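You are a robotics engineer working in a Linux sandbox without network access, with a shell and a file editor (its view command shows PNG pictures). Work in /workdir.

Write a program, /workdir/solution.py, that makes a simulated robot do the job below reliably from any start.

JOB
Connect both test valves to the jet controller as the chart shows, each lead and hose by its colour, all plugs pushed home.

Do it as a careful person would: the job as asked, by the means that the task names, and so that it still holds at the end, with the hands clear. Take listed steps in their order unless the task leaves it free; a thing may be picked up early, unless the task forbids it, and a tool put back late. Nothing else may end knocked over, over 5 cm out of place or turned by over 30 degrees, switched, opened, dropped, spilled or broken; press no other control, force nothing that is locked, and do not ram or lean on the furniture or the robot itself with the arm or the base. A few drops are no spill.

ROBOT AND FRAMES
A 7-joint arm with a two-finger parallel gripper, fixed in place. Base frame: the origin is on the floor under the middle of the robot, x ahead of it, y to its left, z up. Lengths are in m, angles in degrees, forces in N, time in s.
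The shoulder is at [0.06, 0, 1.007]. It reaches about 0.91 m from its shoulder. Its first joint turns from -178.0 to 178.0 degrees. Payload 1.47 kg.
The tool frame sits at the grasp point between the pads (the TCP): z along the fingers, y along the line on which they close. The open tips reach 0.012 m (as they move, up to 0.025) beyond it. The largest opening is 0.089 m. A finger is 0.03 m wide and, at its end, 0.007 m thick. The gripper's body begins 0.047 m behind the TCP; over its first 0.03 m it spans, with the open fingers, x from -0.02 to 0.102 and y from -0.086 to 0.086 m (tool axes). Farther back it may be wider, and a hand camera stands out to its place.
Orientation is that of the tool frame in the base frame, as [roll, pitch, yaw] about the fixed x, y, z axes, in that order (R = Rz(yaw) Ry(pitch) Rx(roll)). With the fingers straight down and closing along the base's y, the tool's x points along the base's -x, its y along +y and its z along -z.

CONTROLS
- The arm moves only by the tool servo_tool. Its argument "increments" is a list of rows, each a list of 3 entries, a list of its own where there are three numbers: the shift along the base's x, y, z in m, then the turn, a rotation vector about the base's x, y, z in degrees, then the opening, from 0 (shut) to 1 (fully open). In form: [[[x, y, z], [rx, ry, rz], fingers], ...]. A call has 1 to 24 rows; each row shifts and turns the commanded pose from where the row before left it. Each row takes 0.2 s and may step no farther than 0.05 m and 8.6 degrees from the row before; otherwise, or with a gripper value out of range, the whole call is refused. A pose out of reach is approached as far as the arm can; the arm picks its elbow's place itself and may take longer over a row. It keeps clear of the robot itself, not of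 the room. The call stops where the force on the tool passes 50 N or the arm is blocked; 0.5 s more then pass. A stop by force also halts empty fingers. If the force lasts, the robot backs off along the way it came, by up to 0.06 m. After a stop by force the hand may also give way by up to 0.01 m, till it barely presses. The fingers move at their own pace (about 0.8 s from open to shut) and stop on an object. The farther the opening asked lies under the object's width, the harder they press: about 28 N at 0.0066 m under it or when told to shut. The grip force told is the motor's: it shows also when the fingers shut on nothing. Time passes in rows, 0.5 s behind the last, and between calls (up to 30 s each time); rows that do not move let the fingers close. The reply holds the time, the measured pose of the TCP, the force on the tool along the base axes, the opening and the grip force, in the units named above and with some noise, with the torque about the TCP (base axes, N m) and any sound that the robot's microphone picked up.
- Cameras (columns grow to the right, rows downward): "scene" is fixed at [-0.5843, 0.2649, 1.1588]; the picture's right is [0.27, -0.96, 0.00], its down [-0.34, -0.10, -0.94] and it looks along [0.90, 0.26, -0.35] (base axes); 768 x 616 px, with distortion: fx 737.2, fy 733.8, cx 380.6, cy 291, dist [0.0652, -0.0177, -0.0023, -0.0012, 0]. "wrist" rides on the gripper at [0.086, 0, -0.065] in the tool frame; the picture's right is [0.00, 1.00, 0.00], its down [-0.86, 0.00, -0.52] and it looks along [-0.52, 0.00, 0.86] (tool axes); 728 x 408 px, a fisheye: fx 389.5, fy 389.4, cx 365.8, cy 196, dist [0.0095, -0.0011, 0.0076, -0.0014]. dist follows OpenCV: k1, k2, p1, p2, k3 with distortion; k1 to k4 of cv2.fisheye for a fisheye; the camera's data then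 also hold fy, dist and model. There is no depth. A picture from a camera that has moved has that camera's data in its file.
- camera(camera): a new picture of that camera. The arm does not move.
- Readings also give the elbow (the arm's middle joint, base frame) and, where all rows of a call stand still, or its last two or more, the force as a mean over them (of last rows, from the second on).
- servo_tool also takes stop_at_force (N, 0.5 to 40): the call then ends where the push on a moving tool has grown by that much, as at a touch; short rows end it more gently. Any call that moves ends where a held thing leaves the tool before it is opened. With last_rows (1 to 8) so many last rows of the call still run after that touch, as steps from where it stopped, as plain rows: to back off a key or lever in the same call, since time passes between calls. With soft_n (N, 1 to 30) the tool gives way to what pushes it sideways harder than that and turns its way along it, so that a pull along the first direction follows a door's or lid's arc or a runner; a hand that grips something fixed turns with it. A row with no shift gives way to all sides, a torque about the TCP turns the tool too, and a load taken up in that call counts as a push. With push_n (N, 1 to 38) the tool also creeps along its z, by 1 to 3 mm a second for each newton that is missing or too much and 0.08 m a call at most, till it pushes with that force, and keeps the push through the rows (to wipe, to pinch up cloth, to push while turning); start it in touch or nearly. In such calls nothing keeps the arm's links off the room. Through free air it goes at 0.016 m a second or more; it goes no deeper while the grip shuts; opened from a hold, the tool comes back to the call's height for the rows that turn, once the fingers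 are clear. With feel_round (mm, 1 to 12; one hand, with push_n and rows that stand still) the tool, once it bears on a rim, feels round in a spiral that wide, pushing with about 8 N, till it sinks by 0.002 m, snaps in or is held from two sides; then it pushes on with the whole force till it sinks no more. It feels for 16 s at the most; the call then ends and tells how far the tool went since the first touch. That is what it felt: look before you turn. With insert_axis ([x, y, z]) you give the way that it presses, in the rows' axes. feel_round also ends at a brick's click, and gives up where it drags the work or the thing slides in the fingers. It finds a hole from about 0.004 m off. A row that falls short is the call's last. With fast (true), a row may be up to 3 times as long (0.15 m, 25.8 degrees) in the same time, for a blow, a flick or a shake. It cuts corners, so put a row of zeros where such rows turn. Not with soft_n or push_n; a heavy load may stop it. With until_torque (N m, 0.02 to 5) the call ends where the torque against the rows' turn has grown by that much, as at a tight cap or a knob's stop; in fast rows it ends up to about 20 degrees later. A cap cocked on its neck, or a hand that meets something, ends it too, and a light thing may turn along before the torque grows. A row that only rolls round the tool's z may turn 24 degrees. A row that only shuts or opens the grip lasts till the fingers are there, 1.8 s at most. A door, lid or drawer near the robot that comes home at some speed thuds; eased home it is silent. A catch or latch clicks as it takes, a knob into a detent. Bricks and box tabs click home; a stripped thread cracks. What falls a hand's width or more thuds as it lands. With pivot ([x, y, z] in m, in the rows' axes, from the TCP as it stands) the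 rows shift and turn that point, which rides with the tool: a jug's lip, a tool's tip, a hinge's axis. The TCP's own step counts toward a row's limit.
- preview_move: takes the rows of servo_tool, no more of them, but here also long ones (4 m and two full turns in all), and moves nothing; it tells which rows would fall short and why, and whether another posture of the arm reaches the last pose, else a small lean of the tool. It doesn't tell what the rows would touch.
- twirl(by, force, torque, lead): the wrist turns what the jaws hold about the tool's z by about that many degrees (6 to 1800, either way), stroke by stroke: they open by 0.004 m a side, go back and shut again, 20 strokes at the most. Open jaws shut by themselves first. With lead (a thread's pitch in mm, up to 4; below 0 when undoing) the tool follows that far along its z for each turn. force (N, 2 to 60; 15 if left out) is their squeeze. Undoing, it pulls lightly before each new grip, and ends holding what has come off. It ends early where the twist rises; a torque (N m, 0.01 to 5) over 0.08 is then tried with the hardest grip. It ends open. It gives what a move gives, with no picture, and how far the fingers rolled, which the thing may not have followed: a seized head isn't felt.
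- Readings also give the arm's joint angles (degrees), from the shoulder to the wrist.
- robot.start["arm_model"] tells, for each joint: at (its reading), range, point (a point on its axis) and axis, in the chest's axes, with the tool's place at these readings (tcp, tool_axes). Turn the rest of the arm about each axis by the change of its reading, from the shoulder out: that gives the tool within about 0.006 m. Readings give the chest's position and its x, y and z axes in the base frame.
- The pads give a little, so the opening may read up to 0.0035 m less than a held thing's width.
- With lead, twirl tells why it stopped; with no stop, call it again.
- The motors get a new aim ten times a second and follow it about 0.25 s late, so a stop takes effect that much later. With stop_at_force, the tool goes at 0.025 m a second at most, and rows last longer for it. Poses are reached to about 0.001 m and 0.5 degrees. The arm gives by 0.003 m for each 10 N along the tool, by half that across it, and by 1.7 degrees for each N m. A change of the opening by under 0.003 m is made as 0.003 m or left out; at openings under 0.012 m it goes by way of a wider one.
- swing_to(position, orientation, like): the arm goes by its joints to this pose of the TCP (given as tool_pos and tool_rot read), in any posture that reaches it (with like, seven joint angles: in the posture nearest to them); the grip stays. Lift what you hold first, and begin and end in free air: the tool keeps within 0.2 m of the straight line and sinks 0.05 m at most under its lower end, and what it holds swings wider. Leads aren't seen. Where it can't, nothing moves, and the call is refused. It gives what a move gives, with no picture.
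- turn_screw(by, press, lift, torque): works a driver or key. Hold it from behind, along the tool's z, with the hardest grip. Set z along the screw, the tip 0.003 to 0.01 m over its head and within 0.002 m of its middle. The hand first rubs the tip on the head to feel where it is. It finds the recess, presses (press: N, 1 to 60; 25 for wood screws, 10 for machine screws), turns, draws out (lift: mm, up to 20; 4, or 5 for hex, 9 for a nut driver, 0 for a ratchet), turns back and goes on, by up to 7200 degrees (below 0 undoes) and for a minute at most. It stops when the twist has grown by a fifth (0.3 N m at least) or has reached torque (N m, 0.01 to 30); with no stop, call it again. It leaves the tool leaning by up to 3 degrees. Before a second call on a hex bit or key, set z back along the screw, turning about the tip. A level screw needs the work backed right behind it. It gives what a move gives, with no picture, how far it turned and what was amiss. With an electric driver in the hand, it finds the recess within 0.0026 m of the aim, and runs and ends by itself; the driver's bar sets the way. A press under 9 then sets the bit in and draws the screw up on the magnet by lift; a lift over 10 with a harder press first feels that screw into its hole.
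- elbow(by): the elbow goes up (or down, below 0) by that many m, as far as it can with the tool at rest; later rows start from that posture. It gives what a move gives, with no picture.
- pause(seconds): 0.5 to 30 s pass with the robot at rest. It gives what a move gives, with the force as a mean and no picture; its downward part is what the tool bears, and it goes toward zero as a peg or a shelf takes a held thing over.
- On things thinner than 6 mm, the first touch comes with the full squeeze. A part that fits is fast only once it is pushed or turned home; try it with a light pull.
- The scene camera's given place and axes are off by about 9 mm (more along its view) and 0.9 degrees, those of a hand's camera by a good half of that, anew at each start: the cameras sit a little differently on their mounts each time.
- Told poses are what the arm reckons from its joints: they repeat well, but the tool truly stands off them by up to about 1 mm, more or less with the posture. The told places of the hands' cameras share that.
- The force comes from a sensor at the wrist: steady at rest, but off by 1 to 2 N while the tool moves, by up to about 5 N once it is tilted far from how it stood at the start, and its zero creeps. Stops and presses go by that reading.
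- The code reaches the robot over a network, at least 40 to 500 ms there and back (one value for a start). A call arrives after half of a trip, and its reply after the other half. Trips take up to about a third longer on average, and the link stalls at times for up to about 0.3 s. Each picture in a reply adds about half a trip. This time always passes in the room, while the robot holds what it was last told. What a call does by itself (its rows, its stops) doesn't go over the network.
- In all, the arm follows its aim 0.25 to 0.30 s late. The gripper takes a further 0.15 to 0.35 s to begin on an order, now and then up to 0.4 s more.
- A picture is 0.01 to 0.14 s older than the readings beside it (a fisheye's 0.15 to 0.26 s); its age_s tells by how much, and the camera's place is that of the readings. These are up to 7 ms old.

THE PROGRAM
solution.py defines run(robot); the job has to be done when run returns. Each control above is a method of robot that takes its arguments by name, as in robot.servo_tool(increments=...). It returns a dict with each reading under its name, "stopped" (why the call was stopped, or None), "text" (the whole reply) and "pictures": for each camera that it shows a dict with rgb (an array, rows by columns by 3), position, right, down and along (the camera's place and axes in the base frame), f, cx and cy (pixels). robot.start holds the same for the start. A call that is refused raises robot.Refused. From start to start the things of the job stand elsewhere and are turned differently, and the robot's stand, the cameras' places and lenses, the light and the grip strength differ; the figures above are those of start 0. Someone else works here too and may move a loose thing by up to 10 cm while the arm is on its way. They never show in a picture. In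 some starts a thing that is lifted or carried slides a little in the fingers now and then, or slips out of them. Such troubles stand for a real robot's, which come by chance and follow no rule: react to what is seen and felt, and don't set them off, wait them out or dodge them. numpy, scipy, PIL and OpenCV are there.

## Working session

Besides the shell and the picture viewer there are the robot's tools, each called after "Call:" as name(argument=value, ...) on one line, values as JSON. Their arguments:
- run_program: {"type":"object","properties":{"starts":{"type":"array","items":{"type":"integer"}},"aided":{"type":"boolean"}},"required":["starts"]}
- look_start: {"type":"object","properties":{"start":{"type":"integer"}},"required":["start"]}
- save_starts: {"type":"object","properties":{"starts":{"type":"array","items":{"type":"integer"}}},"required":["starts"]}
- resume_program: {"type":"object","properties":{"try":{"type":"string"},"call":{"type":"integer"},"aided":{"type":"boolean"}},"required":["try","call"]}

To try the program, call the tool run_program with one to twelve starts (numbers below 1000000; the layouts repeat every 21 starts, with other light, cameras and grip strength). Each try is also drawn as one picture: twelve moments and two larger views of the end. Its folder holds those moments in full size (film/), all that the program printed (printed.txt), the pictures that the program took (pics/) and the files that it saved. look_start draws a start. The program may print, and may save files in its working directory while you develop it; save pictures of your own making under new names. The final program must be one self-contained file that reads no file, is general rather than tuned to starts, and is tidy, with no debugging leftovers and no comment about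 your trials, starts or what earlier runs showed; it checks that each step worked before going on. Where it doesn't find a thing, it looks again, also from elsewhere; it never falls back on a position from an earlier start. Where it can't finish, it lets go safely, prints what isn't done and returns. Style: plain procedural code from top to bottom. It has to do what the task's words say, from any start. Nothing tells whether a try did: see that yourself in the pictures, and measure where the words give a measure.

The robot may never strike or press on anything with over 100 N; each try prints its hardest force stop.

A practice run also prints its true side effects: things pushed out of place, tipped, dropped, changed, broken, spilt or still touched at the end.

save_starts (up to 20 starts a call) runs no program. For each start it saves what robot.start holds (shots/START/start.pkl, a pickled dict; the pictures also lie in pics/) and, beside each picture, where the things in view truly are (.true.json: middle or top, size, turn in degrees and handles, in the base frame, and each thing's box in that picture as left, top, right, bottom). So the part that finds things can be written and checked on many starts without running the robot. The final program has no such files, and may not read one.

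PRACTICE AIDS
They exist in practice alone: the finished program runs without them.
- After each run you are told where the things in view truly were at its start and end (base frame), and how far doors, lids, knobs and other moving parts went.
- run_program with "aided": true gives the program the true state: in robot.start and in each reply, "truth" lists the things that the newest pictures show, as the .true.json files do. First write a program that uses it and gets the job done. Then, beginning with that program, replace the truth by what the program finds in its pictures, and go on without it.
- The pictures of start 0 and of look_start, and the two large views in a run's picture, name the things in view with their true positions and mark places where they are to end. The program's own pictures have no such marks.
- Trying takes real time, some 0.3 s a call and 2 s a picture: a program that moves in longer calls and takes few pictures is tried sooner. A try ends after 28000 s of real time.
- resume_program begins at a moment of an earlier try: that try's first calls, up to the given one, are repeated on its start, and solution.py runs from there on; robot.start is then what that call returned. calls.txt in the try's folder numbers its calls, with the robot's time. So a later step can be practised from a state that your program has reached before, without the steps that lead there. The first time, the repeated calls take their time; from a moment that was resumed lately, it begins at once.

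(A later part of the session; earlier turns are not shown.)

```bash
cd /workdir && ls && cat m6.py && cat xr.py && cat src/p_plugin.py
```

```text
__pycache__
base.py
build.sh
cam.py
dev.py
ed.py
ev.sh
kin.py
lay.py
lg.py
m1.py
m2.py
m3.py
m4.py
m5.py
m6.py
main.py
mock.py
mont.py
old
pics
pv.py
runs
shots
sm.py
solution.py
src
start0
t1.py
t10.py
t11.py
t12.py
t13.py
t14.py
t15.py
t16.py
t17.py
t18.py
t19.py
t2.py
t20.py
t21.py
t22.py
t23.py
t24.py
t3.py
t4.py
t5.py
t6.py
t7.py
t8.py
t9.py
v
x1.py
x2.py
x3.py
x4.py
x5.py
xlib.py
xr.py


def peek(job, name, held, tag):
    r = job["robot"].camera(camera="wrist"); job["truth"] = r["truth"]
    t = min([t for t in r["truth"] if "plug" in t["name"]], key=lambda t: np.linalg.norm(job["place"] - t["centre"]))
    print(tag, "depth", round(pin_depth(job, name, held) * 1000, 1), "true", t["centre"], t["tilt"], "hand", job["reply"]["tool_pos"], job["reply"]["tool_rot"], job["reply"]["ft_force"], job["reply"]["wrist_torque"], job["width"], job["reply"]["t"], job["sounds"], (job["reply"]["stopped"] or "")[:40])


def rock(job, name, degrees, force=14.0, **options):
    along, inward, _ = row_frame(job)[1].T
    count = int(np.ceil(abs(degrees) / 2))
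    servo(job, [(np.zeros(3), along * degrees / count)] * count + still(1), push_n=force, insert_axis=list(map(float, inward)),
          pivot=list(map(float, socket_places(job["row"])[name] - job["place"])), **options)


def run(robot):
    job = resume(robot, "020_start30", ["VALVE B AIR"], 0.0)
    name, held = "AIR 2", np.array([-0.0212, 0.0197, 0.1])
    inward = level(job["row"]["heading"])
    home, angles = socket_pose(job, name, held)
    peek(job, name, held, "start")
    settle(job, home - inward * (PLUG_PIN + 0.004), angles)
    move(job, home - inward * 0.005, step=0.004, stop_at_force=6.0)
    peek(job, name, held, "touch")
    press(job, 9.0, 3, feel_round=6.0)
    peek(job, name, held, "felt")
    press(job, 13.0, 5, soft_n=2.0)
    peek(job, name, held, "p13")
    for d in (4, 4, 3):
        rock(job, name, d)
        peek(job, name, held, f"rock{d}")
    press(job, 19.0, 5, soft_n=2.0)
    peek(job, name, held, "p19")
    set_opening(job, GRIP_OPENING)
    peek(job, name, held, "open")


def resume(robot, run, filled, grip=1.0):
    import pickle
    old = pickle.load(open(f"/workdir/runs/{run}/pics.pkl", "rb"))[1]
    job = begin(robot)
    job.update(row=old["row"], mount=old["mount"], filled=list(filled), pushed=set(filled), grip=grip, least_width=0.0125, overview=old["overview"])
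    return job




# ---------------------------------------------------------------- plugging in

def check_hold(job, colour, held):
    """Where the plug sits in the hand now, by a look at its metal band."""
    job["tag"] = "hand" #DBG
    across_sight = np.array([0.6, 0.8, 0.0])
    axis = job["axes"] @ (-np.cos(np.radians(held[2])), 0, -np.sin(np.radians(held[2])))
    shift = band_shift(look(job), colour, job["place"] + job["axes"] @ held_front(held), axis,
                       job["axes"] @ held_front(across_sight), 0.009)
    log("in hand", shift and round(shift * 1000 - 1, 1), np.round(held * (1000, 1000, 1), 1), truth_held(job)) #DBG
    if shift is None or abs(shift - BAND_OFFSET) < 0.002:
        return held
    if abs(shift - BAND_OFFSET) > 0.005:
        raise Trouble("the plug slid in the fingers")
    return held + across_sight * (shift - BAND_OFFSET)


def pin_depth(job, name, held):
    """How deep the held plug's pin is in a socket, by the hand's pose."""
    front = job["place"] + job["axes"] @ held_front(held)
    return PLUG_PIN + (front - socket_places(job["row"])[name]) @ level(job["row"]["heading"])


def press(job, force, rows, **options):
    """Pushes toward the sockets with a force."""
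    servo(job, still(rows), push_n=force, insert_axis=list(map(float, level(job["row"]["heading"]))), **options)


def enter(job, name, held):
    """Feels the pin into the socket, deep enough for the plug to stay; returns how deep it is."""
    inward = level(job["row"]["heading"])
    home, angles = socket_pose(job, name, held)
    for off in (0.0, 0.004, -0.004):
        settle(job, home - inward * (PLUG_PIN + 0.004) + off * UP, angles)
        move(job, home - inward * 0.005 + off * UP, step=0.004, stop_at_force=6.0)
        log("touch", round(pin_depth(job, name, held) * 1000, 1)) #DBG
        if pin_depth(job, name, held) < 0.0025:
            press(job, 9.0, 3, feel_round=6.0)
            log("felt", round(pin_depth(job, name, held) * 1000, 1)) #DBG
        for force in (13.0, 19.0):
            if 0.002 < pin_depth(job, name, held) < 0.0075:
                press(job, force, 5, soft_n=2.0)
                log("pressed", round(pin_depth(job, name, held) * 1000, 1)) #DBG
        check_grip(job)
        if pin_depth(job, name, held) > 0.006:
            return pin_depth(job, name, held)
        move(job, job["place"] - inward * (pin_depth(job, name, held) + 0.008), angles, step=0.01)
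    raise Trouble(f"the plug did not go into {name}")


def bear_on(job, home):
    """Pushes the plug in front of the shut fingers harder and harder; tells whether it is home."""
    inward = level(job["row"]["heading"])
    for _ in range(2):
        if "snap" not in job["sounds"]:
            press(job, 38.0, 8, soft_n=2.0)
    for _ in range(5):
        if "snap" not in job["sounds"] and -job["force"] @ inward < 44:
            servo(job, [(inward * 0.002, np.zeros(3))] + still(1))
    beyond = (job["place"] - home) @ inward
    log("HOME", job["sounds"], round(beyond * 1000, 1), np.round(job["force"])) #DBG
    return "snap" in job["sounds"] or (0.003 < beyond < 0.007 and -job["force"] @ inward > 35)


def push_home(job, name, gap):
    """Shuts the fingers behind the body of a plug that stands out by a gap, and pushes it home."""
    along, inward, _ = row_frame(job)[1].T
    home, angles = socket_pose(job, name, (-SHOULDER_BACK, 0.0, 0.0))
    for _ in range(3):
        settle(job, home - inward * gap, angles, 0.0015)
        shut(job)
        if job["width"] < 0.011:
            break
        set_opening(job, GRIP_OPENING)
        gap += 0.004
    if 0.003 < job["width"] < 0.011:
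        done = bear_on(job, home)
        # A plug that is cocked in its socket comes free when its tail is rocked under the push.
        for way in (UP, along):
            if not done and -job["force"] @ inward > 30:
                rocking = [-0.004 * inward] + [way * step for step in [0.001] * 4 + [-0.001] * 6 + [0.001] * 2]
                servo(job, [(shift, np.zeros(3)) for shift in rocking])
                done = bear_on(job, home)
        servo(job, [(-inward * 0.003, np.zeros(3))] * 4, soft_n=2.0)
        if done or "snap" in job["sounds"]:
            job["pushed"].add(name)
    set_opening(job, GRIP_OPENING)


def plug_in(job, colour, name, held):
    """Takes the held plug from the bench to a socket and pushes it home."""
    lift(job)
    if not any(end in job["filled"] for end in CHART[colour]):
        if job["filled"] and not draw_out(job, colour):
            raise Trouble("the cable is caught")
        lay_on_top(job, colour, name, held)
    carry(job, name, held)
    held = check_hold(job, colour, held)
    job["sounds"] = ""
    job["filled"].append(name)
    depth = enter(job, name, held)
    set_opening(job, GRIP_OPENING)
    if "snap" in job["sounds"]:
        job["pushed"].add(name)
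    else:
        push_home(job, name, max(PLUG_PIN - depth, 0.0))
    rise_clear(job)


def connect(job, colour):
    """Tries once to plug in a loose end of a cable, or to bring that end where it can be taken."""
    left, right = CHART[colour]
    name = left if right in job["filled"] else right
    log("CONNECT", colour, name) #DBG
    try:
        held, stuck = take_plug(job, colour)
        if held is None:
            free_plug(job, colour, stuck)
        else:
            plug_in(job, colour, name, held)
    except Trouble as trouble:
        print(f"{colour} to {name}: {trouble}")
        log("TROUBLE", trouble); job["robot"].camera(camera="scene") #DBG
        put_down(job)
    if name in job["filled"] and name not in job["pushed"]:
        inspect(job, [name])


# ---------------------------------------------------------------- checking the result

def plug_gap(job, view, name):
    """How far the plug in a socket stands out from home; None where no plug of its colour is seen there."""
    colour = next(colour for colour, names in CHART.items() if name in names)
    socket, inward = socket_places(job["row"])[name], level(job["row"]["heading"])
    seen = plug_seen(view, colour, socket, inward)
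    shift = band_shift(view, colour, socket - inward * 0.005, inward, inward, 0.008)
    log("gap", name, seen, shift and round(5 - shift * 1000, 1)) #DBG
    if not seen:
        return None
    return 0.0 if shift is None else 0.005 - shift


def push_again(job, name, gap):
    """Comes down behind a plug that stands out of its socket and pushes it home."""
    home, angles = socket_pose(job, name, (-SHOULDER_BACK - gap, 0.0, 0.0))
    rise_clear(job)
    job["grip"], job["sounds"] = GRIP_OPENING / FULL_OPENING, ""
    travel(job, home - hand_axes(*angles)[:, 2] * HOVER, angles)
    if feel_to(job, home):
        push_home(job, name, gap)
    rise_clear(job)


def inspect(job, names):
    """Looks at neighbouring sockets, pushes home the plugs that stand out, and notes which are empty."""
    heading = job["row"]["heading"]
    target = np.mean([socket_places(job["row"])[name] for name in names], axis=0) - level(heading) * 0.015
    doubtful, seen = [name for name in names if name in job["filled"]], set()
    job["tag"] = "inspect" #DBG
    for swing, lean in ((0, 0), (25, -10), (10, 15)):
        if not doubtful:
            break
        rise_clear(job)
        job["grip"] = 1.0
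        view = look_at(job, target, max(heading, bearing(target) + 10) + swing, lean, 0.21)
        for name, gap in [(name, plug_gap(job, view, name)) for name in doubtful]:
            if gap is None:
                continue
            seen.add(name)
            if gap > 0.0023 or name not in job["pushed"]:
                job["pushed"].discard(name)
                push_again(job, name, max(gap, 0.003))
            if name in job["pushed"]:
                doubtful.remove(name)
    for name in doubtful:
        job["pushed"].discard(name)
        if name not in seen:
            job["filled"].remove(name)
```

```bash
cd /workdir && cat src/a_head.py src/m_move.py main.py && wc -l src/*.py
```

```text
"""Connects two test valves to the jet controller with four colour-coded leads and hoses."""
import itertools

import cv2
import numpy as np
from scipy import ndimage
from scipy.optimize import least_squares
from scipy.spatial.transform import Rotation

# The hook-up chart: each cable's two sockets, the left one first as seen from the front.
# The cables are connected in this order, from right to left, so that each finds free room on its left.
CHART = {
    "green": ("AIR 2", "VALVE B AIR"),
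    "black": ("TRIG 2", "VALVE B TRIG"),
    "yellow": ("VALVE A TRIG", "TRIG 1"),
    "blue": ("VALVE A AIR", "AIR 1"),
}
CABLE_LENGTHS = {"green": 0.425, "black": 0.46, "yellow": 0.39, "blue": 0.495}

# The equipment, in m: each socket's device and place along the row of sockets.
SOCKETS = {
    "VALVE A TRIG": (0, -0.227), "VALVE A AIR": (0, -0.183),
    "TRIG 1": (1, -0.072), "TRIG 2": (1, -0.026), "AIR 1": (1, 0.026), "AIR 2": (1, 0.072),
    "VALVE B TRIG": (2, 0.183), "VALVE B AIR": (2, 0.227),
}
SOCKET_HEIGHT = 0.045
DISC_RADIUS = 0.011
# Each device's blocks: from and to along the row (from its middle), inward, and above the bench.
VALVE_BLOCKS = (((-0.039, 0.039), (0.0, 0.050), (0.026, 0.093)), ((-0.012, 0.012), (0.008, 0.032), (0.09, 0.110)),
                ((-0.060, 0.060), (-0.013, 0.069), (0.0, 0.007)), ((-0.038, 0.038), (0.040, 0.052), (0.0, 0.10)))
CONTROLLER_BLOCKS = (((-0.098, 0.098), (0.0, 0.081), (0.0, 0.087)), ((-0.115, 0.115), (0.028, 0.052), (0.0, 0.006)))
CHART_BLOCK = ((-0.25, 0.25), (0.24, 0.32), (0.0, 0.37))
DEVICES = ((-0.205, VALVE_BLOCKS), (0.0, CONTROLLER_BLOCKS + (CHART_BLOCK,)), (0.205, VALVE_BLOCKS))
BENCH_DEPTH = 0.24
BENCH_HALF = 0.54
CLEAR_HEIGHT = 0.15
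HOVER = 0.115

# A plug, in m. Its place is the middle of its body's front, which meets the socket when it is home.
PLUG_RADIUS = 0.007
PLUG_BODY = 0.030
PLUG_BOOT = 0.008
PLUG_PIN = 0.014
GRIP_BACK = 0.021
SHOULDER_BACK = 0.048
GRIP_OPENING = 0.022
TIGHT_OPENING = 0.018
BAND_OFFSET = 0.001

# Weights on the logarithms of red, green and blue that set each colour off.
TONES = {"yellow": (0.5, 0.5, -1.0), "green": (-0.8, 1.0, -0.2), "blue": (-0.8, -0.2, 1.0), "black": (0.33, 0.33, 0.33)}
# A thin cable shows paler than a plug, by about this factor.
CABLE_GAIN = 2.0

# The hand, in m.
FULL_OPENING = 0.089
CAMERA_PLACE = np.array([0.0863, 0.0, -0.0649])
CAMERA_ALONG = np.array([-0.515, 0.0, 0.857])

# The arm, in m and degrees, and the mast that stands beside it on the robot's base.
SHOULDER = np.array([0.06, 0.0, 1.007])
UPPER_ARM = 0.298
FOREARM = 0.351
FOREARM_BEND = 12.8
WRIST_LENGTH = 0.247
WRIST_OFFSET = 0.076
MAST = np.array([-0.124, 0.172])

# Close views of the sockets: place along the row, swing of the heading, lean, distance.
SURVEY = ((0.205, -15, 22, 0.19), (0.205, 35, 0, 0.20), (0.03, 0, 25, 0.20), (0.0, 50, 0, 0.22),
          (-0.03, 5, 0, 0.20), (-0.205, 15, 0, 0.20), (-0.205, 50, 20, 0.19))

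# Further tilts (lean, roll) that the hand may take to reach a far place, the least first.
TILTS = sorted(itertools.product(range(-30, 61, 3), range(-48, 49, 3)), key=np.linalg.norm)

UP = np.array([0.0, 0.0, 1.0])


class Trouble(Exception):
    """A step did not work; the text says which."""


# ---------------------------------------------------------------- geometry

def unit(v):
    return v / np.linalg.norm(v, axis=-1, keepdims=True)


def turn(axis, degrees):
    return Rotation.from_rotvec(np.asarray(axis, float) * degrees, degrees=True).as_matrix()


def level(heading):
    """The level unit vector with this heading (degrees)."""
    return np.array([np.cos(np.radians(heading)), np.sin(np.radians(heading)), 0.0])


def wrap(degrees):
    return (degrees + 180.0) % 360.0 - 180.0


def hand_axes(heading, lean=0.0, roll=0.0):
    """Tool axes with the fingers down and the camera looking along the heading.

    lean swings the fingertips forward, roll swings them to the right of the heading.
    """
    ahead = level(heading)
    left = np.cross(UP, ahead)
    return turn(ahead, -roll) @ turn(left, -lean) @ np.column_stack([-ahead, left, -UP])


# ---------------------------------------------------------------- moving and looking

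def note(job, reply):
    """Keeps the readings of a reply."""
    job["reply"] = reply
    job["place"] = np.array(reply["tool_pos"])
    job["axes"] = Rotation.from_euler("xyz", reply["tool_rot"], degrees=True).as_matrix()
    job["width"] = reply["grip_width"]
    job["force"] = np.array(reply["ft_force"])
    job["sounds"] += str(reply.get("heard") or "")
    log("  ", *(reply.get(k) for k in ("t", "tool_pos", "tool_rot", "ft_force", "wrist_torque", "grip_width", "gripper_force", "joint angles")), (reply["stopped"] or "")[:90], {k: v for k, v in reply.items() if k not in KNOWN}) #DBG
    return reply


def servo(job, rows, **options):
    """Runs rows of (shift, turn) with the present grip; returns "stopped" or "short" if they ended early."""
    rows = [[list(map(float, shift)), list(map(float, spin)), job["grip"]] for shift, spin in rows]
    for first in range(0, len(rows), 24):
        reply = note(job, job["robot"].servo_tool(increments=rows[first:first + 24], **options))
        if reply["stopped"]:
            return "stopped"
        if any(name.startswith("out of reach") for name in reply):
            return "short"
    return None


def still(count):
    return [(np.zeros(3), np.zeros(3))] * count


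def move(job, place, angles=None, step=0.04, rest=0, **options):
    """Goes straight to a place and (heading, lean, roll); returns why it ended early, or None.

    Headings are not wrapped: they tell which way round the wrist turns.
    """
    start = np.array(job["angles"], float)
    end = start if angles is None else np.array(angles, float)
    slack = Rotation.from_matrix(job["axes"] @ hand_axes(*start).T).as_rotvec()
    swing = np.abs(end - start).sum() + np.degrees(np.linalg.norm(slack))
    count = int(np.ceil(max(np.linalg.norm(place - job["place"]) / step, swing / 8.0, 1)))
    rows, before = [], job["axes"]
    for part in np.arange(1, count + 1) / count:
        axes = Rotation.from_rotvec(slack * (1 - part)).as_matrix() @ hand_axes(*(start + (end - start) * part))
        rows.append(((place - job["place"]) / count, Rotation.from_matrix(axes @ before.T).as_rotvec(degrees=True)))
        before = axes
    ended = servo(job, rows + still(rest), **options)
    if ended:
        passed = start + np.outer(np.linspace(0, 1, 2 * count + 1), end - start)
        end = max(passed, key=lambda one: np.sum(hand_axes(*one) * job["axes"]))
    job["angles"] = end
    return ended


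def travel(job, place, angles, rest=0):
    """Goes through free air, by way of a reachable pose halfway where the straight way falls short."""
    ended = move(job, place, angles, rest=rest)
    for _ in range(3):
        if ended == "short":
            halfway = (job["place"] + place) / 2
            halfway[2] = max(job["place"][2], place[2])
            move(job, halfway, tilt_to_reach(halfway, (job["angles"] + angles) / 2))
            ended = move(job, place, angles, rest=rest)
    if ended:
        raise Trouble("the arm did not get where it was sent")


def settle(job, place, angles=None, within=0.0008):
    """Goes to a place nearby and corrects what the arm falls short by."""
    for _ in range(3):
        move(job, place, angles, step=0.02)
        if np.linalg.norm(job["place"] - place) < within:
            return
    if np.linalg.norm(job["place"] - place) > 0.004:
        raise Trouble("the hand did not get where it was sent")


def feel_to(job, place, angles=None, force=4.0, step=0.02):
    """Moves slowly and stops at a lasting touch; tells whether it got there."""
    zero = job["force"]
    for _ in range(6):
        start = job["place"]
        if not move(job, place, angles, step=step, stop_at_force=force):
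            return True
        if np.linalg.norm(job["place"] - start) < 0.003 or np.linalg.norm(job["force"] - zero) > force:
            break
    return False


def set_opening(job, width):
    job["grip"] = float(np.clip(width / FULL_OPENING, 0, 1))
    servo(job, still(2))


def rise_clear(job):
    """Draws the hand straight back until the fingertips are above the equipment."""
    for _ in range(3):
        missing = row_frame(job)[0][2] + CLEAR_HEIGHT - job["place"][2]
        if missing > 0.01:
            move(job, job["place"] + job["axes"][:, 2] / job["axes"][2, 2] * missing, step=0.025)


def square_elbow(job):
    """Brings the elbow back into the upright plane through the wrist, with the hand high in the air."""
    joints = job["reply"]["joint angles"]
    if abs(joints[2]) > 45:
        around = bearing(job["place"])
        like = [around, 0.0, 0.0, 100.0, 0.0, 85.0, around + 180 - job["angles"][0]]
        try:
            note(job, job["robot"].swing_to(position=job["reply"]["tool_pos"], orientation=job["reply"]["tool_rot"],
                                            like=list(map(float, like))))
        except job["robot"].Refused as refusal:
            print(f"The elbow stays as it is: {refusal}")
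        log("SWING", joints, job["reply"]["joint angles"]) #DBG


def look(job):
    """A new view from the hand camera."""
    reply = job["robot"].camera(camera="wrist")
    view = make_view(reply["pictures"]["wrist"])
    view["hand"] = (job["place"], job["axes"], job["width"])
    job["truth"] = reply.get("truth") #DBG
    PICS.append(dict(reply["pictures"]["wrist"], truth=reply.get("truth"), tool=(job["place"], job["axes"]), mount=job["mount"], tag=job.get("tag"), width=job["width"], filled=list(job["filled"]))); log("PIC", len(PICS) - 1, job.get("tag")) #DBG
    return mounted(view, job["mount"])


def look_at(job, target, heading, lean, distance, roll=0.0):
    """Aims the camera at a target and takes a view, tilting the hand further where it has to."""
    for more in TILTS:
        angles = np.add((heading, lean, roll), (0, *more))
        place = target - hand_axes(*angles) @ (CAMERA_PLACE + CAMERA_ALONG * distance)
        if reachable(place, angles, 0.006):
            break
    else:
        raise Trouble("a place to look from is out of reach")
    while "row" in job and (clearance(job, place, hand_axes(*angles), FULL_OPENING) < 0.015
                            or place[2] < row_frame(job)[0][2] + 0.09):
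        place = place + 0.005 * UP
    travel(job, place, angles, rest=2)
    return look(job)


def find_sockets(job):
    """Finds the row of sockets from above, then measures it and the camera's mount from close by."""
    for x, y in ((0.26, 0.40), (0.18, 0.45), (0.36, 0.42), (0.26, 0.30), (0.08, 0.42)):
        travel(job, np.array([x, y, 1.13]), (90 if x > 0.2 else 110, 0, 0), rest=2)
        found = find_row(look(job), 0.785)
        if found is None:
            continue
        middle, heading = found
        along = np.cross(level(heading), UP)
        views = [look_at(job, middle + along * at, heading + swing, lean, distance)
                 for at, swing, lean, distance in SURVEY]
        fitted = adjust(views, {"heading": heading, "origins": np.tile(middle, (3, 1))})
        move(job, job["place"] + 0.06 * UP)
        if fitted is not None:
            job["row"], job["mount"] = fitted
            return
    raise Trouble("the sockets were not found")


def begin(robot):
    """The record that all steps share: the robot, its last readings and what is known so far."""
    job = {"robot": robot, "grip": 1.0, "mount": np.zeros(6), "sounds": "",
           "filled": [], "pushed": set(), "pinched": []}
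    note(job, robot.start)
    joints = robot.start["joint angles"]
    heading = np.degrees(np.arctan2(-job["axes"][1, 0], -job["axes"][0, 0]))
    unwrapped = joints[0] + joints[2] - joints[6] + 180
    job["angles"] = np.array([unwrapped + wrap(heading - unwrapped), 0, 0])
    return job


# ---------------------------------------------------------------- the job

def run(robot):
    job = begin(robot)
    row = sorted(SOCKETS, key=lambda name: -SOCKETS[name][1])
    try:
        job["tag"] = "survey" #DBG
        find_sockets(job)
        for _ in range(3):
            for colour, names in CHART.items():
                for _ in range(6):
                    if not all(name in job["filled"] for name in names):
                        connect(job, colour)
            for pair in zip(row[::2], row[1::2]):
                inspect(job, pair)
            if len(job["pushed"]) == len(SOCKETS):
                break
            if job["reply"]["t"] > 800: break #DBG
        overview(job)
    except (Trouble, robot.Refused) as trouble:
        print(f"Giving up: {trouble}")
        if "row" in job:
            put_down(job)
    finally: #DBG
        save(job) #DBG
    missing = [name for name in SOCKETS if name not in job["pushed"]]
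    print("Not done: no plug is home in " + ", ".join(missing) if missing else "All eight plugs are home.")
  109 src/a_head.py
    4 src/a_zdbg.py
   23 src/a_zdbh.py
   55 src/b_cam.py
  115 src/c_sock.py
   69 src/d_room.py
   45 src/d_sarm.py
  170 src/e_plug.py
  172 src/m_move.py
  157 src/n_pick.py
  221 src/o_carry.py
  180 src/p_plugin.py
 1320 total
```

```bash
cd /workdir && cat src/n_pick.py src/o_carry.py
```

```text
# ---------------------------------------------------------------- picking up a plug

def overview(job, at=0.0):
    """A view of the bench from high above a place along the row."""
    origin, frame = row_frame(job)
    rise_clear(job)
    place = origin + frame @ (at, -0.19, 0.36) if at == 0 else origin + frame @ (at, -0.10, 0.29)
    job["grip"] = 1.0
    job["tag"] = "over" #DBG
    travel(job, place, tilt_to_reach(place, (max(job["row"]["heading"], bearing(place) + 22), -6, 0)), rest=2)
    view = look(job)
    if at == 0:
        job["overview"] = with_maps(job, view, CABLE_GAIN)
    square_elbow(job)
    return with_maps(job, view)


def on_bench(job, pose):
    origin, frame = row_frame(job)
    along, inward, _ = (plug_middle(pose) - origin) @ frame
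    return abs(along) < BENCH_HALF and inward > -BENCH_DEPTH - 0.02


def close_view(job, target, heading, roll=0.0):
    job["tag"] = "close" #DBG
    return look_at(job, target, wrist_heading(target, heading), -12, 0.21, roll)


def measure_plug(job, colour, pose):
    """Measures a lying plug from close by, in two views; returns its pose, or None."""
    views = []
    for roll in (-14, 14):
        views.append(with_maps(job, close_view(job, plug_middle(pose), pose[3], roll)))
        found = find_plugs(job, views[-1], colour, plug_middle(pose), (0.04, 0.04))
        if found:
            pose = found[0][1]
        elif roll > 0:
            return None
    score, pose = refine_plug(views, colour, pose, True)
    log("measured", colour, round(score, 2), np.round(pose, 4).tolist(), truth_error(job, colour, pose)) #DBG
    # Neither end of the body can lie under the bench top.
    middle, lying = plug_middle(pose), row_frame(job)[0][2] + PLUG_RADIUS
    steepest = np.degrees(np.arcsin(np.clip((middle[2] - lying - 0.001) / (PLUG_BODY / 2), 0, 1)))
    pose[4] = np.clip(pose[4], -steepest, steepest)
    middle[2] = middle[2] if steepest > 0 else lying
    pose[:3] = middle + plug_axis(pose) * PLUG_BODY / 2
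    return pose if score > 0.55 else None


def plan_grasp(job, pose):
    """The hand's place, angles and opening for gripping at a pose on the bench, or None where there is no room."""
    floor = row_frame(job)[0][2]
    heading = wrist_heading(pose[:3], pose[3])
    tilts = sorted(itertools.product((0, 6, 12, 18, 24, -6), range(-18, 19, 3)),
                   key=lambda tilt: abs(tilt[0]) + 1.5 * abs(tilt[1]))
    for room, (lean, roll) in itertools.product((0.004, 0.001), tilts):
        angles = np.array([heading, lean + np.clip(pose[4], -15, 15), roll])
        axes = hand_axes(*angles)
        opening = GRIP_OPENING if abs(roll) < 10 else TIGHT_OPENING
        point = pose[:3] + plug_axis(pose) * 0.0002 * abs(lean)
        tips = np.concatenate([block_points(block) for block in hand_blocks(opening)[[0, 5]]])
        to_floor = ((point + tips @ axes.T)[:, 2].min() - floor) / -axes[2, 2]
        place = point + axes[:, 2] * min(to_floor, 0.008 - finger_tip(opening))
        if (to_floor + finger_tip(opening) > 0.002
                and all(reachable(place - axes[:, 2] * up, angles) for up in (0, HOVER))
                and all(clearance(job, place - axes[:, 2] * up, axes, opening) > room
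                        for up in (0, 0.01, 0.02, 0.035, 0.05))):
            return place, angles, opening
    return None


def reach_down(job, place, angles, opening):
    """Brings the open fingers down to a place on the bench, or as far as they get without pressing."""
    axes = hand_axes(*angles)
    down = axes[:, 2]
    job["grip"] = opening / FULL_OPENING
    travel(job, place - down * HOVER, angles)
    near = place - down * 0.018
    roomy = all(clearance(job, near - down * up, axes, opening) > 0.008 for up in (0, 0.02, 0.04, 0.06))
    if roomy or feel_to(job, near):
        settle(job, near, angles, 0.0015 if opening > TIGHT_OPENING else 0.0007)
        move(job, place + down * 0.002, step=0.004, stop_at_force=3.0)


def shut(job):
    """Shuts the fingers and waits till they are at rest."""
    set_opening(job, 0.0)
    for _ in range(3):
        if job["reply"]["gripper_force"] > 12:
            break
        servo(job, still(2))


def pick_up(job, pose):
    """Takes a lying plug; returns where it sits in the hand (x, z, rise), or None."""
    grip = np.concatenate([pose[:3] - plug_axis(pose) * GRIP_BACK, pose[3:]])
    plan = plan_grasp(job, grip)
    log("plan", plan) #DBG
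    if plan is None:
        return None
    reach_down(job, *plan)
    for _ in range(2):
        down = job["axes"][:, 2]
        depth = finger_tip(2 * PLUG_RADIUS) - (grip[:3] - job["place"]) @ down
        log("grasp", np.round(plan[1]), "depth", round(depth * 1000, 1)) #DBG
        if depth < 0.0005:
            break
        shut(job)
        if abs(job["width"] - 2 * PLUG_RADIUS) < 0.0013:
            job["least_width"] = 2 * PLUG_RADIUS - 0.0015
            front = (pose[:3] - job["place"]) @ job["axes"]
            return np.array([front[0], front[2], np.degrees(np.arcsin(-plug_axis(pose) @ down))])
        # A cable beside the plug stays out of the grip where the fingertips pass over it.
        too_wide = job["width"] > 2 * PLUG_RADIUS
        set_opening(job, plan[2] + 0.003)
        if not too_wide or depth < 0.003:
            break
        settle(job, job["place"] - down * (depth - 0.002))
    rise_clear(job)
    return None


def take_plug(job, colour):
    """Finds a loose plug of a colour and takes it.

    Returns where it sits in the hand, or None, and the plugs that were found but could not be taken.
    """
    origin, frame = row_frame(job)
    tried, stuck = [], []
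    for at in (0.0, -0.27, 0.25):
        found = find_plugs(job, overview(job, at), colour, origin - 0.06 * frame[:, 1], (BENCH_HALF, 0.21))
        log("FOUND", colour, [(round(float(s), 2), np.round((p[:3] - origin) @ frame, 3).tolist(), round(p[3])) for s, p in found[:4]]) #DBG
        found = [(score, pose) for score, pose in found if score > 0.45 and on_bench(job, pose)][:3]
        # Sure finds come first, and of those the plug that needs the least turn.
        found.sort(key=lambda one: wrist_heading(one[1][:3], one[1][3]) + 3000 * max(0.62 - one[0], 0))
        for score, rough in found:
            if any(np.linalg.norm(plug_middle(rough) - other) < 0.015 for other in tried) or (stuck and score < 0.6):
                continue
            tried.append(plug_middle(rough))
            try:
                pose = measure_plug(job, colour, rough)
                held = None if pose is None else pick_up(job, pose)
            except Trouble as trouble:
                print(f"A {colour} plug was not taken: {trouble}")
                log("TROUBLE", trouble) #DBG
                pose, held = rough if score > 0.62 else None, None
                rise_clear(job)
            if held is not None:
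                log("held", np.round(held, 4)) #DBG
                return held, stuck
            if pose is not None:
                stuck.append(pose)
        if stuck:
            break
    return None, stuck


# ---------------------------------------------------------------- carrying a plug

def held_front(held):
    return np.array([held[0], 0.0, held[1]])


def socket_pose(job, name, held):
    """The hand's place and angles with the held plug home in a socket."""
    socket, inward = socket_places(job["row"])[name], level(job["row"]["heading"])
    for roll in sorted(range(-39, 40, 3), key=abs):
        angles = np.array([job["row"]["heading"], -held[2], roll])
        axes = hand_axes(*angles)
        place = socket - axes @ held_front(held)
        if reachable(place, angles) and reachable(place - inward * 0.03 - axes[:, 2] * 0.09, angles):
            return place, angles
    raise Trouble(f"{name} is out of reach")


def approach_pose(job, name, held):
    """The hand's place and angles above the spot from which a socket is approached."""
    home, angles = socket_pose(job, name, held)
    return home - level(job["row"]["heading"]) * (PLUG_PIN + 0.03) - hand_axes(*angles)[:, 2] * 0.075, angles


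def check_grip(job):
    if job["width"] < job["least_width"]:
        raise Trouble("it slipped out of the fingers")


def tow(job, place, angles=None, stage=0.08):
    """Carries what the hand holds in short stages, slowly where its cable pulls; tells whether it got there."""
    start, first = job["place"], np.array(job["angles"], float)
    last = first if angles is None else np.array(angles, float)
    count = int(np.ceil(max(np.linalg.norm(place - start) / stage, np.abs(last - first).max() / 45, 1)))
    for index in range(1, count + 1):
        goal, turned = start + (place - start) * index / count, first + (last - first) * index / count
        if index < count and not reachable(goal, turned):
            turned = tilt_to_reach(goal, turned)
        pull = np.linalg.norm(job["force"])
        ended = move(job, goal, turned) if pull < 2.5 else None if feel_to(job, goal, turned, 6.0) else "stopped"
        check_grip(job)
        if ended == "stopped" or np.linalg.norm(job["force"]) > max(12.0, pull):
            log("SNAG", np.round(job["force"], 1)) #DBG
            return False
    if ended:
        move(job, place, last)
    return np.linalg.norm(job["place"] - place) < 0.02


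def lift(job):
    """Lifts what the hand holds above the equipment."""
    missing = row_frame(job)[0][2] + CLEAR_HEIGHT - job["place"][2]
    if not tow(job, job["place"] + job["axes"][:, 2] / job["axes"][2, 2] * missing):
        raise Trouble("the cable is caught")


def barest_spot(job, colour, along):
    """Where on the bench, at a place along the row, a plug is best laid: on bare top, and in easy reach."""
    origin, frame = row_frame(job)
    others = [other for other in CHART if other != colour]

    def cost(spot):
        patch = bench_grid(job, spot, (0.035, 0.022), 0.002).reshape(1, -1, 3)
        in_reach = all(reachable(spot + up * UP - 0.02 * frame[:, 1], (job["row"]["heading"] + 90, 0, 0))
                       for up in (0.025, HOVER))
        return crowding(job["overview"], others, patch)[0] + abs((spot - origin) @ frame[:, 1] + 0.125) + 2 * (not in_reach)

    nearest = -0.04 if abs(along) > 0.31 else -0.09
    return min((origin + frame @ (along, inward, 0) for inward in np.arange(-0.17, nearest + 1e-6, 0.01)), key=cost)


def draw_out(job, colour):
    """Pulls the held cable lengthwise from under the cables that are plugged in; tells whether it came."""
    origin, frame = row_frame(job)
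    along, inward, _ = (job["place"] - origin) @ frame
    side = 1.0 if level(job["angles"][0]) @ frame[:, 0] > 0 else -1.0
    loops_end = max(side * SOCKETS[name][1] for name in job["filled"])
    for far in np.arange(min(loops_end + CABLE_LENGTHS[colour], 0.5), side * along + 0.03, -0.02):
        place = origin + frame @ (side * far, np.clip(inward, -0.19, -0.08), CLEAR_HEIGHT)
        for lean in (0, 10, 20):
            angles = (wrist_heading(place, job["row"]["heading"] - side * 90), lean, 0)
            if reachable(place, angles, 0.02):
                return tow(job, place, angles)
    return True


def lay_on_top(job, colour, name, held):
    """Lifts the held cable till it hangs free, and lays it down over the others, toward a socket."""
    length = CABLE_LENGTHS[colour]
    for nearer, swing in itertools.product(np.arange(0, 0.2, 0.03), range(0, 91, 15)):
        spot = barest_spot(job, colour, SOCKETS[name][1] - length + 0.075 + nearer)
        angles = np.array([job["row"]["heading"] + swing, 45, 0])
        top = spot + level(angles[0]) * 0.028 + (length + 0.035) * UP
        if reachable(top, angles, 0.02) and reachable(top - 0.13 * UP, angles, 0.02):
            break
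    else:
        raise Trouble("there is no room to lift the cable")
    log("LAY", np.round((spot - row_frame(job)[0]) @ row_frame(job)[1], 3), angles) #DBG
    # The far plug slides in under the hand and leaves the bench; a fast rise would set it swinging.
    if not (tow(job, top - 0.13 * UP, angles, stage=0.07) and feel_to(job, top, angles, 6.0, step=0.003)):
        raise Trouble("the cable is caught")
    check_grip(job)
    film(job, "top") #DBG
    move(job, top - 0.04 * UP + 0.04 * row_frame(job)[1][:, 0], step=0.0035, rest=1)
    film(job, "down") #DBG
    # Coming down on an arc keeps the cable nearly taut, so that it does not push the far plug about.
    top, (above, last) = job["place"], approach_pose(job, name, held)
    for part in (1 / 3, 2 / 3, 1):
        across, down = np.sin(part * np.pi / 2), 1 - np.cos(part * np.pi / 2)
        place, turned = top + (above - top) * (across, across, down), angles + (last - angles) * part
        if not tow(job, place, turned if part == 1 else tilt_to_reach(place, turned), stage=0.25):
            raise Trouble("the cable is caught")


def carry(job, name, held):
    """Takes the held plug to the front of a socket, turning it so that its cable swings round in front."""
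    origin, frame = row_frame(job)
    above, angles = approach_pose(job, name, held)
    stops = []
    if job["angles"][0] > angles[0] + 210:
        goal = (above - origin) @ frame[:, 0]
        beside = np.clip((job["place"] - origin) @ frame[:, 0], goal + 0.03, goal + 0.15)
        for along, inward, swing in ((beside, -0.20, 180), (goal, -0.17, 70)):
            place = origin + frame @ (along, inward, CLEAR_HEIGHT)
            stops.append((place, tilt_to_reach(place, (angles[0] + swing, 0, 0))))
    if stops or np.linalg.norm(above - job["place"]) > 0.01:
        stops.append((above, angles))
    stops.append((socket_pose(job, name, held)[0] - frame[:, 1] * (PLUG_PIN + 0.012), angles))
    if not all(tow(job, place, angles) for place, angles in stops):
        raise Trouble("the cable is caught")


def put_down(job):
    """Lays whatever the hand holds on the bench in front of the equipment, and lets go."""
    if job["grip"] == 0 and job["width"] > 0.002:
        origin, frame = row_frame(job)
        along, inward, height = (job["place"] - origin) @ frame
        spot = origin + frame @ (along, np.clip(inward, -0.18, -0.10), min(height, CLEAR_HEIGHT))
        if height < 0.10:
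            feel_to(job, spot, force=8.0)
        else:
            move(job, spot)
        low = job["place"] * (1, 1, 0) + (origin[2] + 0.026) * UP
        feel_to(job, low, (job["angles"][0], np.clip(job["angles"][1], -10, 20), job["angles"][2]), force=3.0)
    set_opening(job, GRIP_OPENING)
    rise_clear(job)


# ---------------------------------------------------------------- freeing a plug that can't be taken where it lies

def plan_pinch(job, view, colour, middle, half, end, near):
    """The best pose and grasp for pinching a cable near a point, facing the cable's end, or None."""
    points, headings, crowded = find_cable(job, view, colour, middle, half)
    shunned = [(end, 0.06)] + [(point, 0.025) for point in job["pinched"][-4:]]
    for index in np.argsort(np.linalg.norm(points - near, axis=1) + 0.8 * crowded):
        point, heading = points[index], headings[index]
        if len(shunned) < 30 and all(np.linalg.norm(point - other) > radius for other, radius in shunned):
            shunned.append((point, 0.008))
            pose = np.array([*point, heading if level(heading) @ (end - point) > 0 else heading + 180, 0.0])
            plan = plan_grasp(job, pose)
            if plan is not None:
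                return pose, plan
    return None


def pinch_cable(job, colour, stuck, anchor):
    """Pinches a cable near a stuck plug, or else far from a point; returns the pinch's pose and the cable's end."""
    origin, frame = row_frame(job)
    view = with_maps(job, overview(job), CABLE_GAIN)
    patch = origin - (BENCH_DEPTH / 2 + 0.002) * frame[:, 1], (BENCH_HALF, BENCH_DEPTH / 2 - 0.008)
    if stuck:
        end = stuck[0][:3]
    else:
        points = find_cable(job, view, colour, *patch)[0]
        if not len(points):
            raise Trouble("the cable was not found")
        end = points[np.argmax(np.linalg.norm(points - anchor, axis=1))]
        end = end + unit((end - anchor) * (1, 1, 0)) * 0.05
    choice = plan_pinch(job, view, colour, *patch, end, end)
    if choice is not None:
        point = choice[0][:3]
        view = with_maps(job, close_view(job, point, choice[0][3]), CABLE_GAIN)
        choice = plan_pinch(job, view, colour, point, (0.04, 0.04), end, point)
        job["pinched"].append(point if choice is None else choice[0][:3])
    log("PINCH", colour, choice and (np.round((choice[0][:3] - origin) @ frame, 3), np.round(choice[1][1]))) #DBG
    if choice is None:
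        raise Trouble("there is no room to take the cable")
    reach_down(job, *choice[1])
    if np.linalg.norm(job["place"] - choice[1][0]) > 0.005:
        raise Trouble("the fingers met something beside the cable")
    shut(job)
    job["least_width"] = 0.002
    check_grip(job)
    return choice[0], end


def free_plug(job, colour, stuck):
    """Takes a cable behind a plug that is hemmed in or hidden, and lays that end on the open bench."""
    origin, frame = row_frame(job)
    plugged = [name for name in CHART[colour] if name in job["filled"]]
    anchor = socket_places(job["row"])[(plugged or CHART[colour])[-1]] - frame[:, 1] * (PLUG_BODY + PLUG_BOOT)
    pose, end = pinch_cable(job, colour, stuck, anchor)
    along, leash, tail = -0.28, np.inf, np.linalg.norm(end - pose[:3])
    # A cable with one end plugged in is never led farther from its socket than it lay.
    if plugged:
        along = max(SOCKETS[plugged[0]][1] - CABLE_LENGTHS[colour] + 0.11, -0.35)
        leash = 0.97 * np.linalg.norm(pose[:3] - anchor)
        tail = max(tail, CABLE_LENGTHS[colour] - leash - 0.08)
    height = min(max(tail + 0.04, CLEAR_HEIGHT), SOCKET_HEIGHT + 0.02 + 0.85 * leash, 0.3)
    spot, heading = barest_spot(job, colour, along), job["row"]["heading"] + 90
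    for point, up, facing in ((pose[:3], 0.07, pose[3]), (pose[:3], height, pose[3]),
                              (spot, height, heading), (spot + 0.9 * tail * frame[:, 0], 0.05, heading)):
        outward = (point - anchor) * (1, 1, 0)
        room = np.sqrt(max(leash ** 2 - (up - 0.02 - SOCKET_HEIGHT) ** 2, 0.0))
        place = anchor + unit(outward) * min(np.linalg.norm(outward), room) + (up - SOCKET_HEIGHT) * UP
        angles = job["angles"] if up == 0.07 else tilt_to_reach(place, (wrist_heading(place, facing), 0, 0))
        if clearance(job, place, hand_axes(*angles), job["width"]) < 0.002 or not tow(job, place, angles):
            break
    put_down(job)
```

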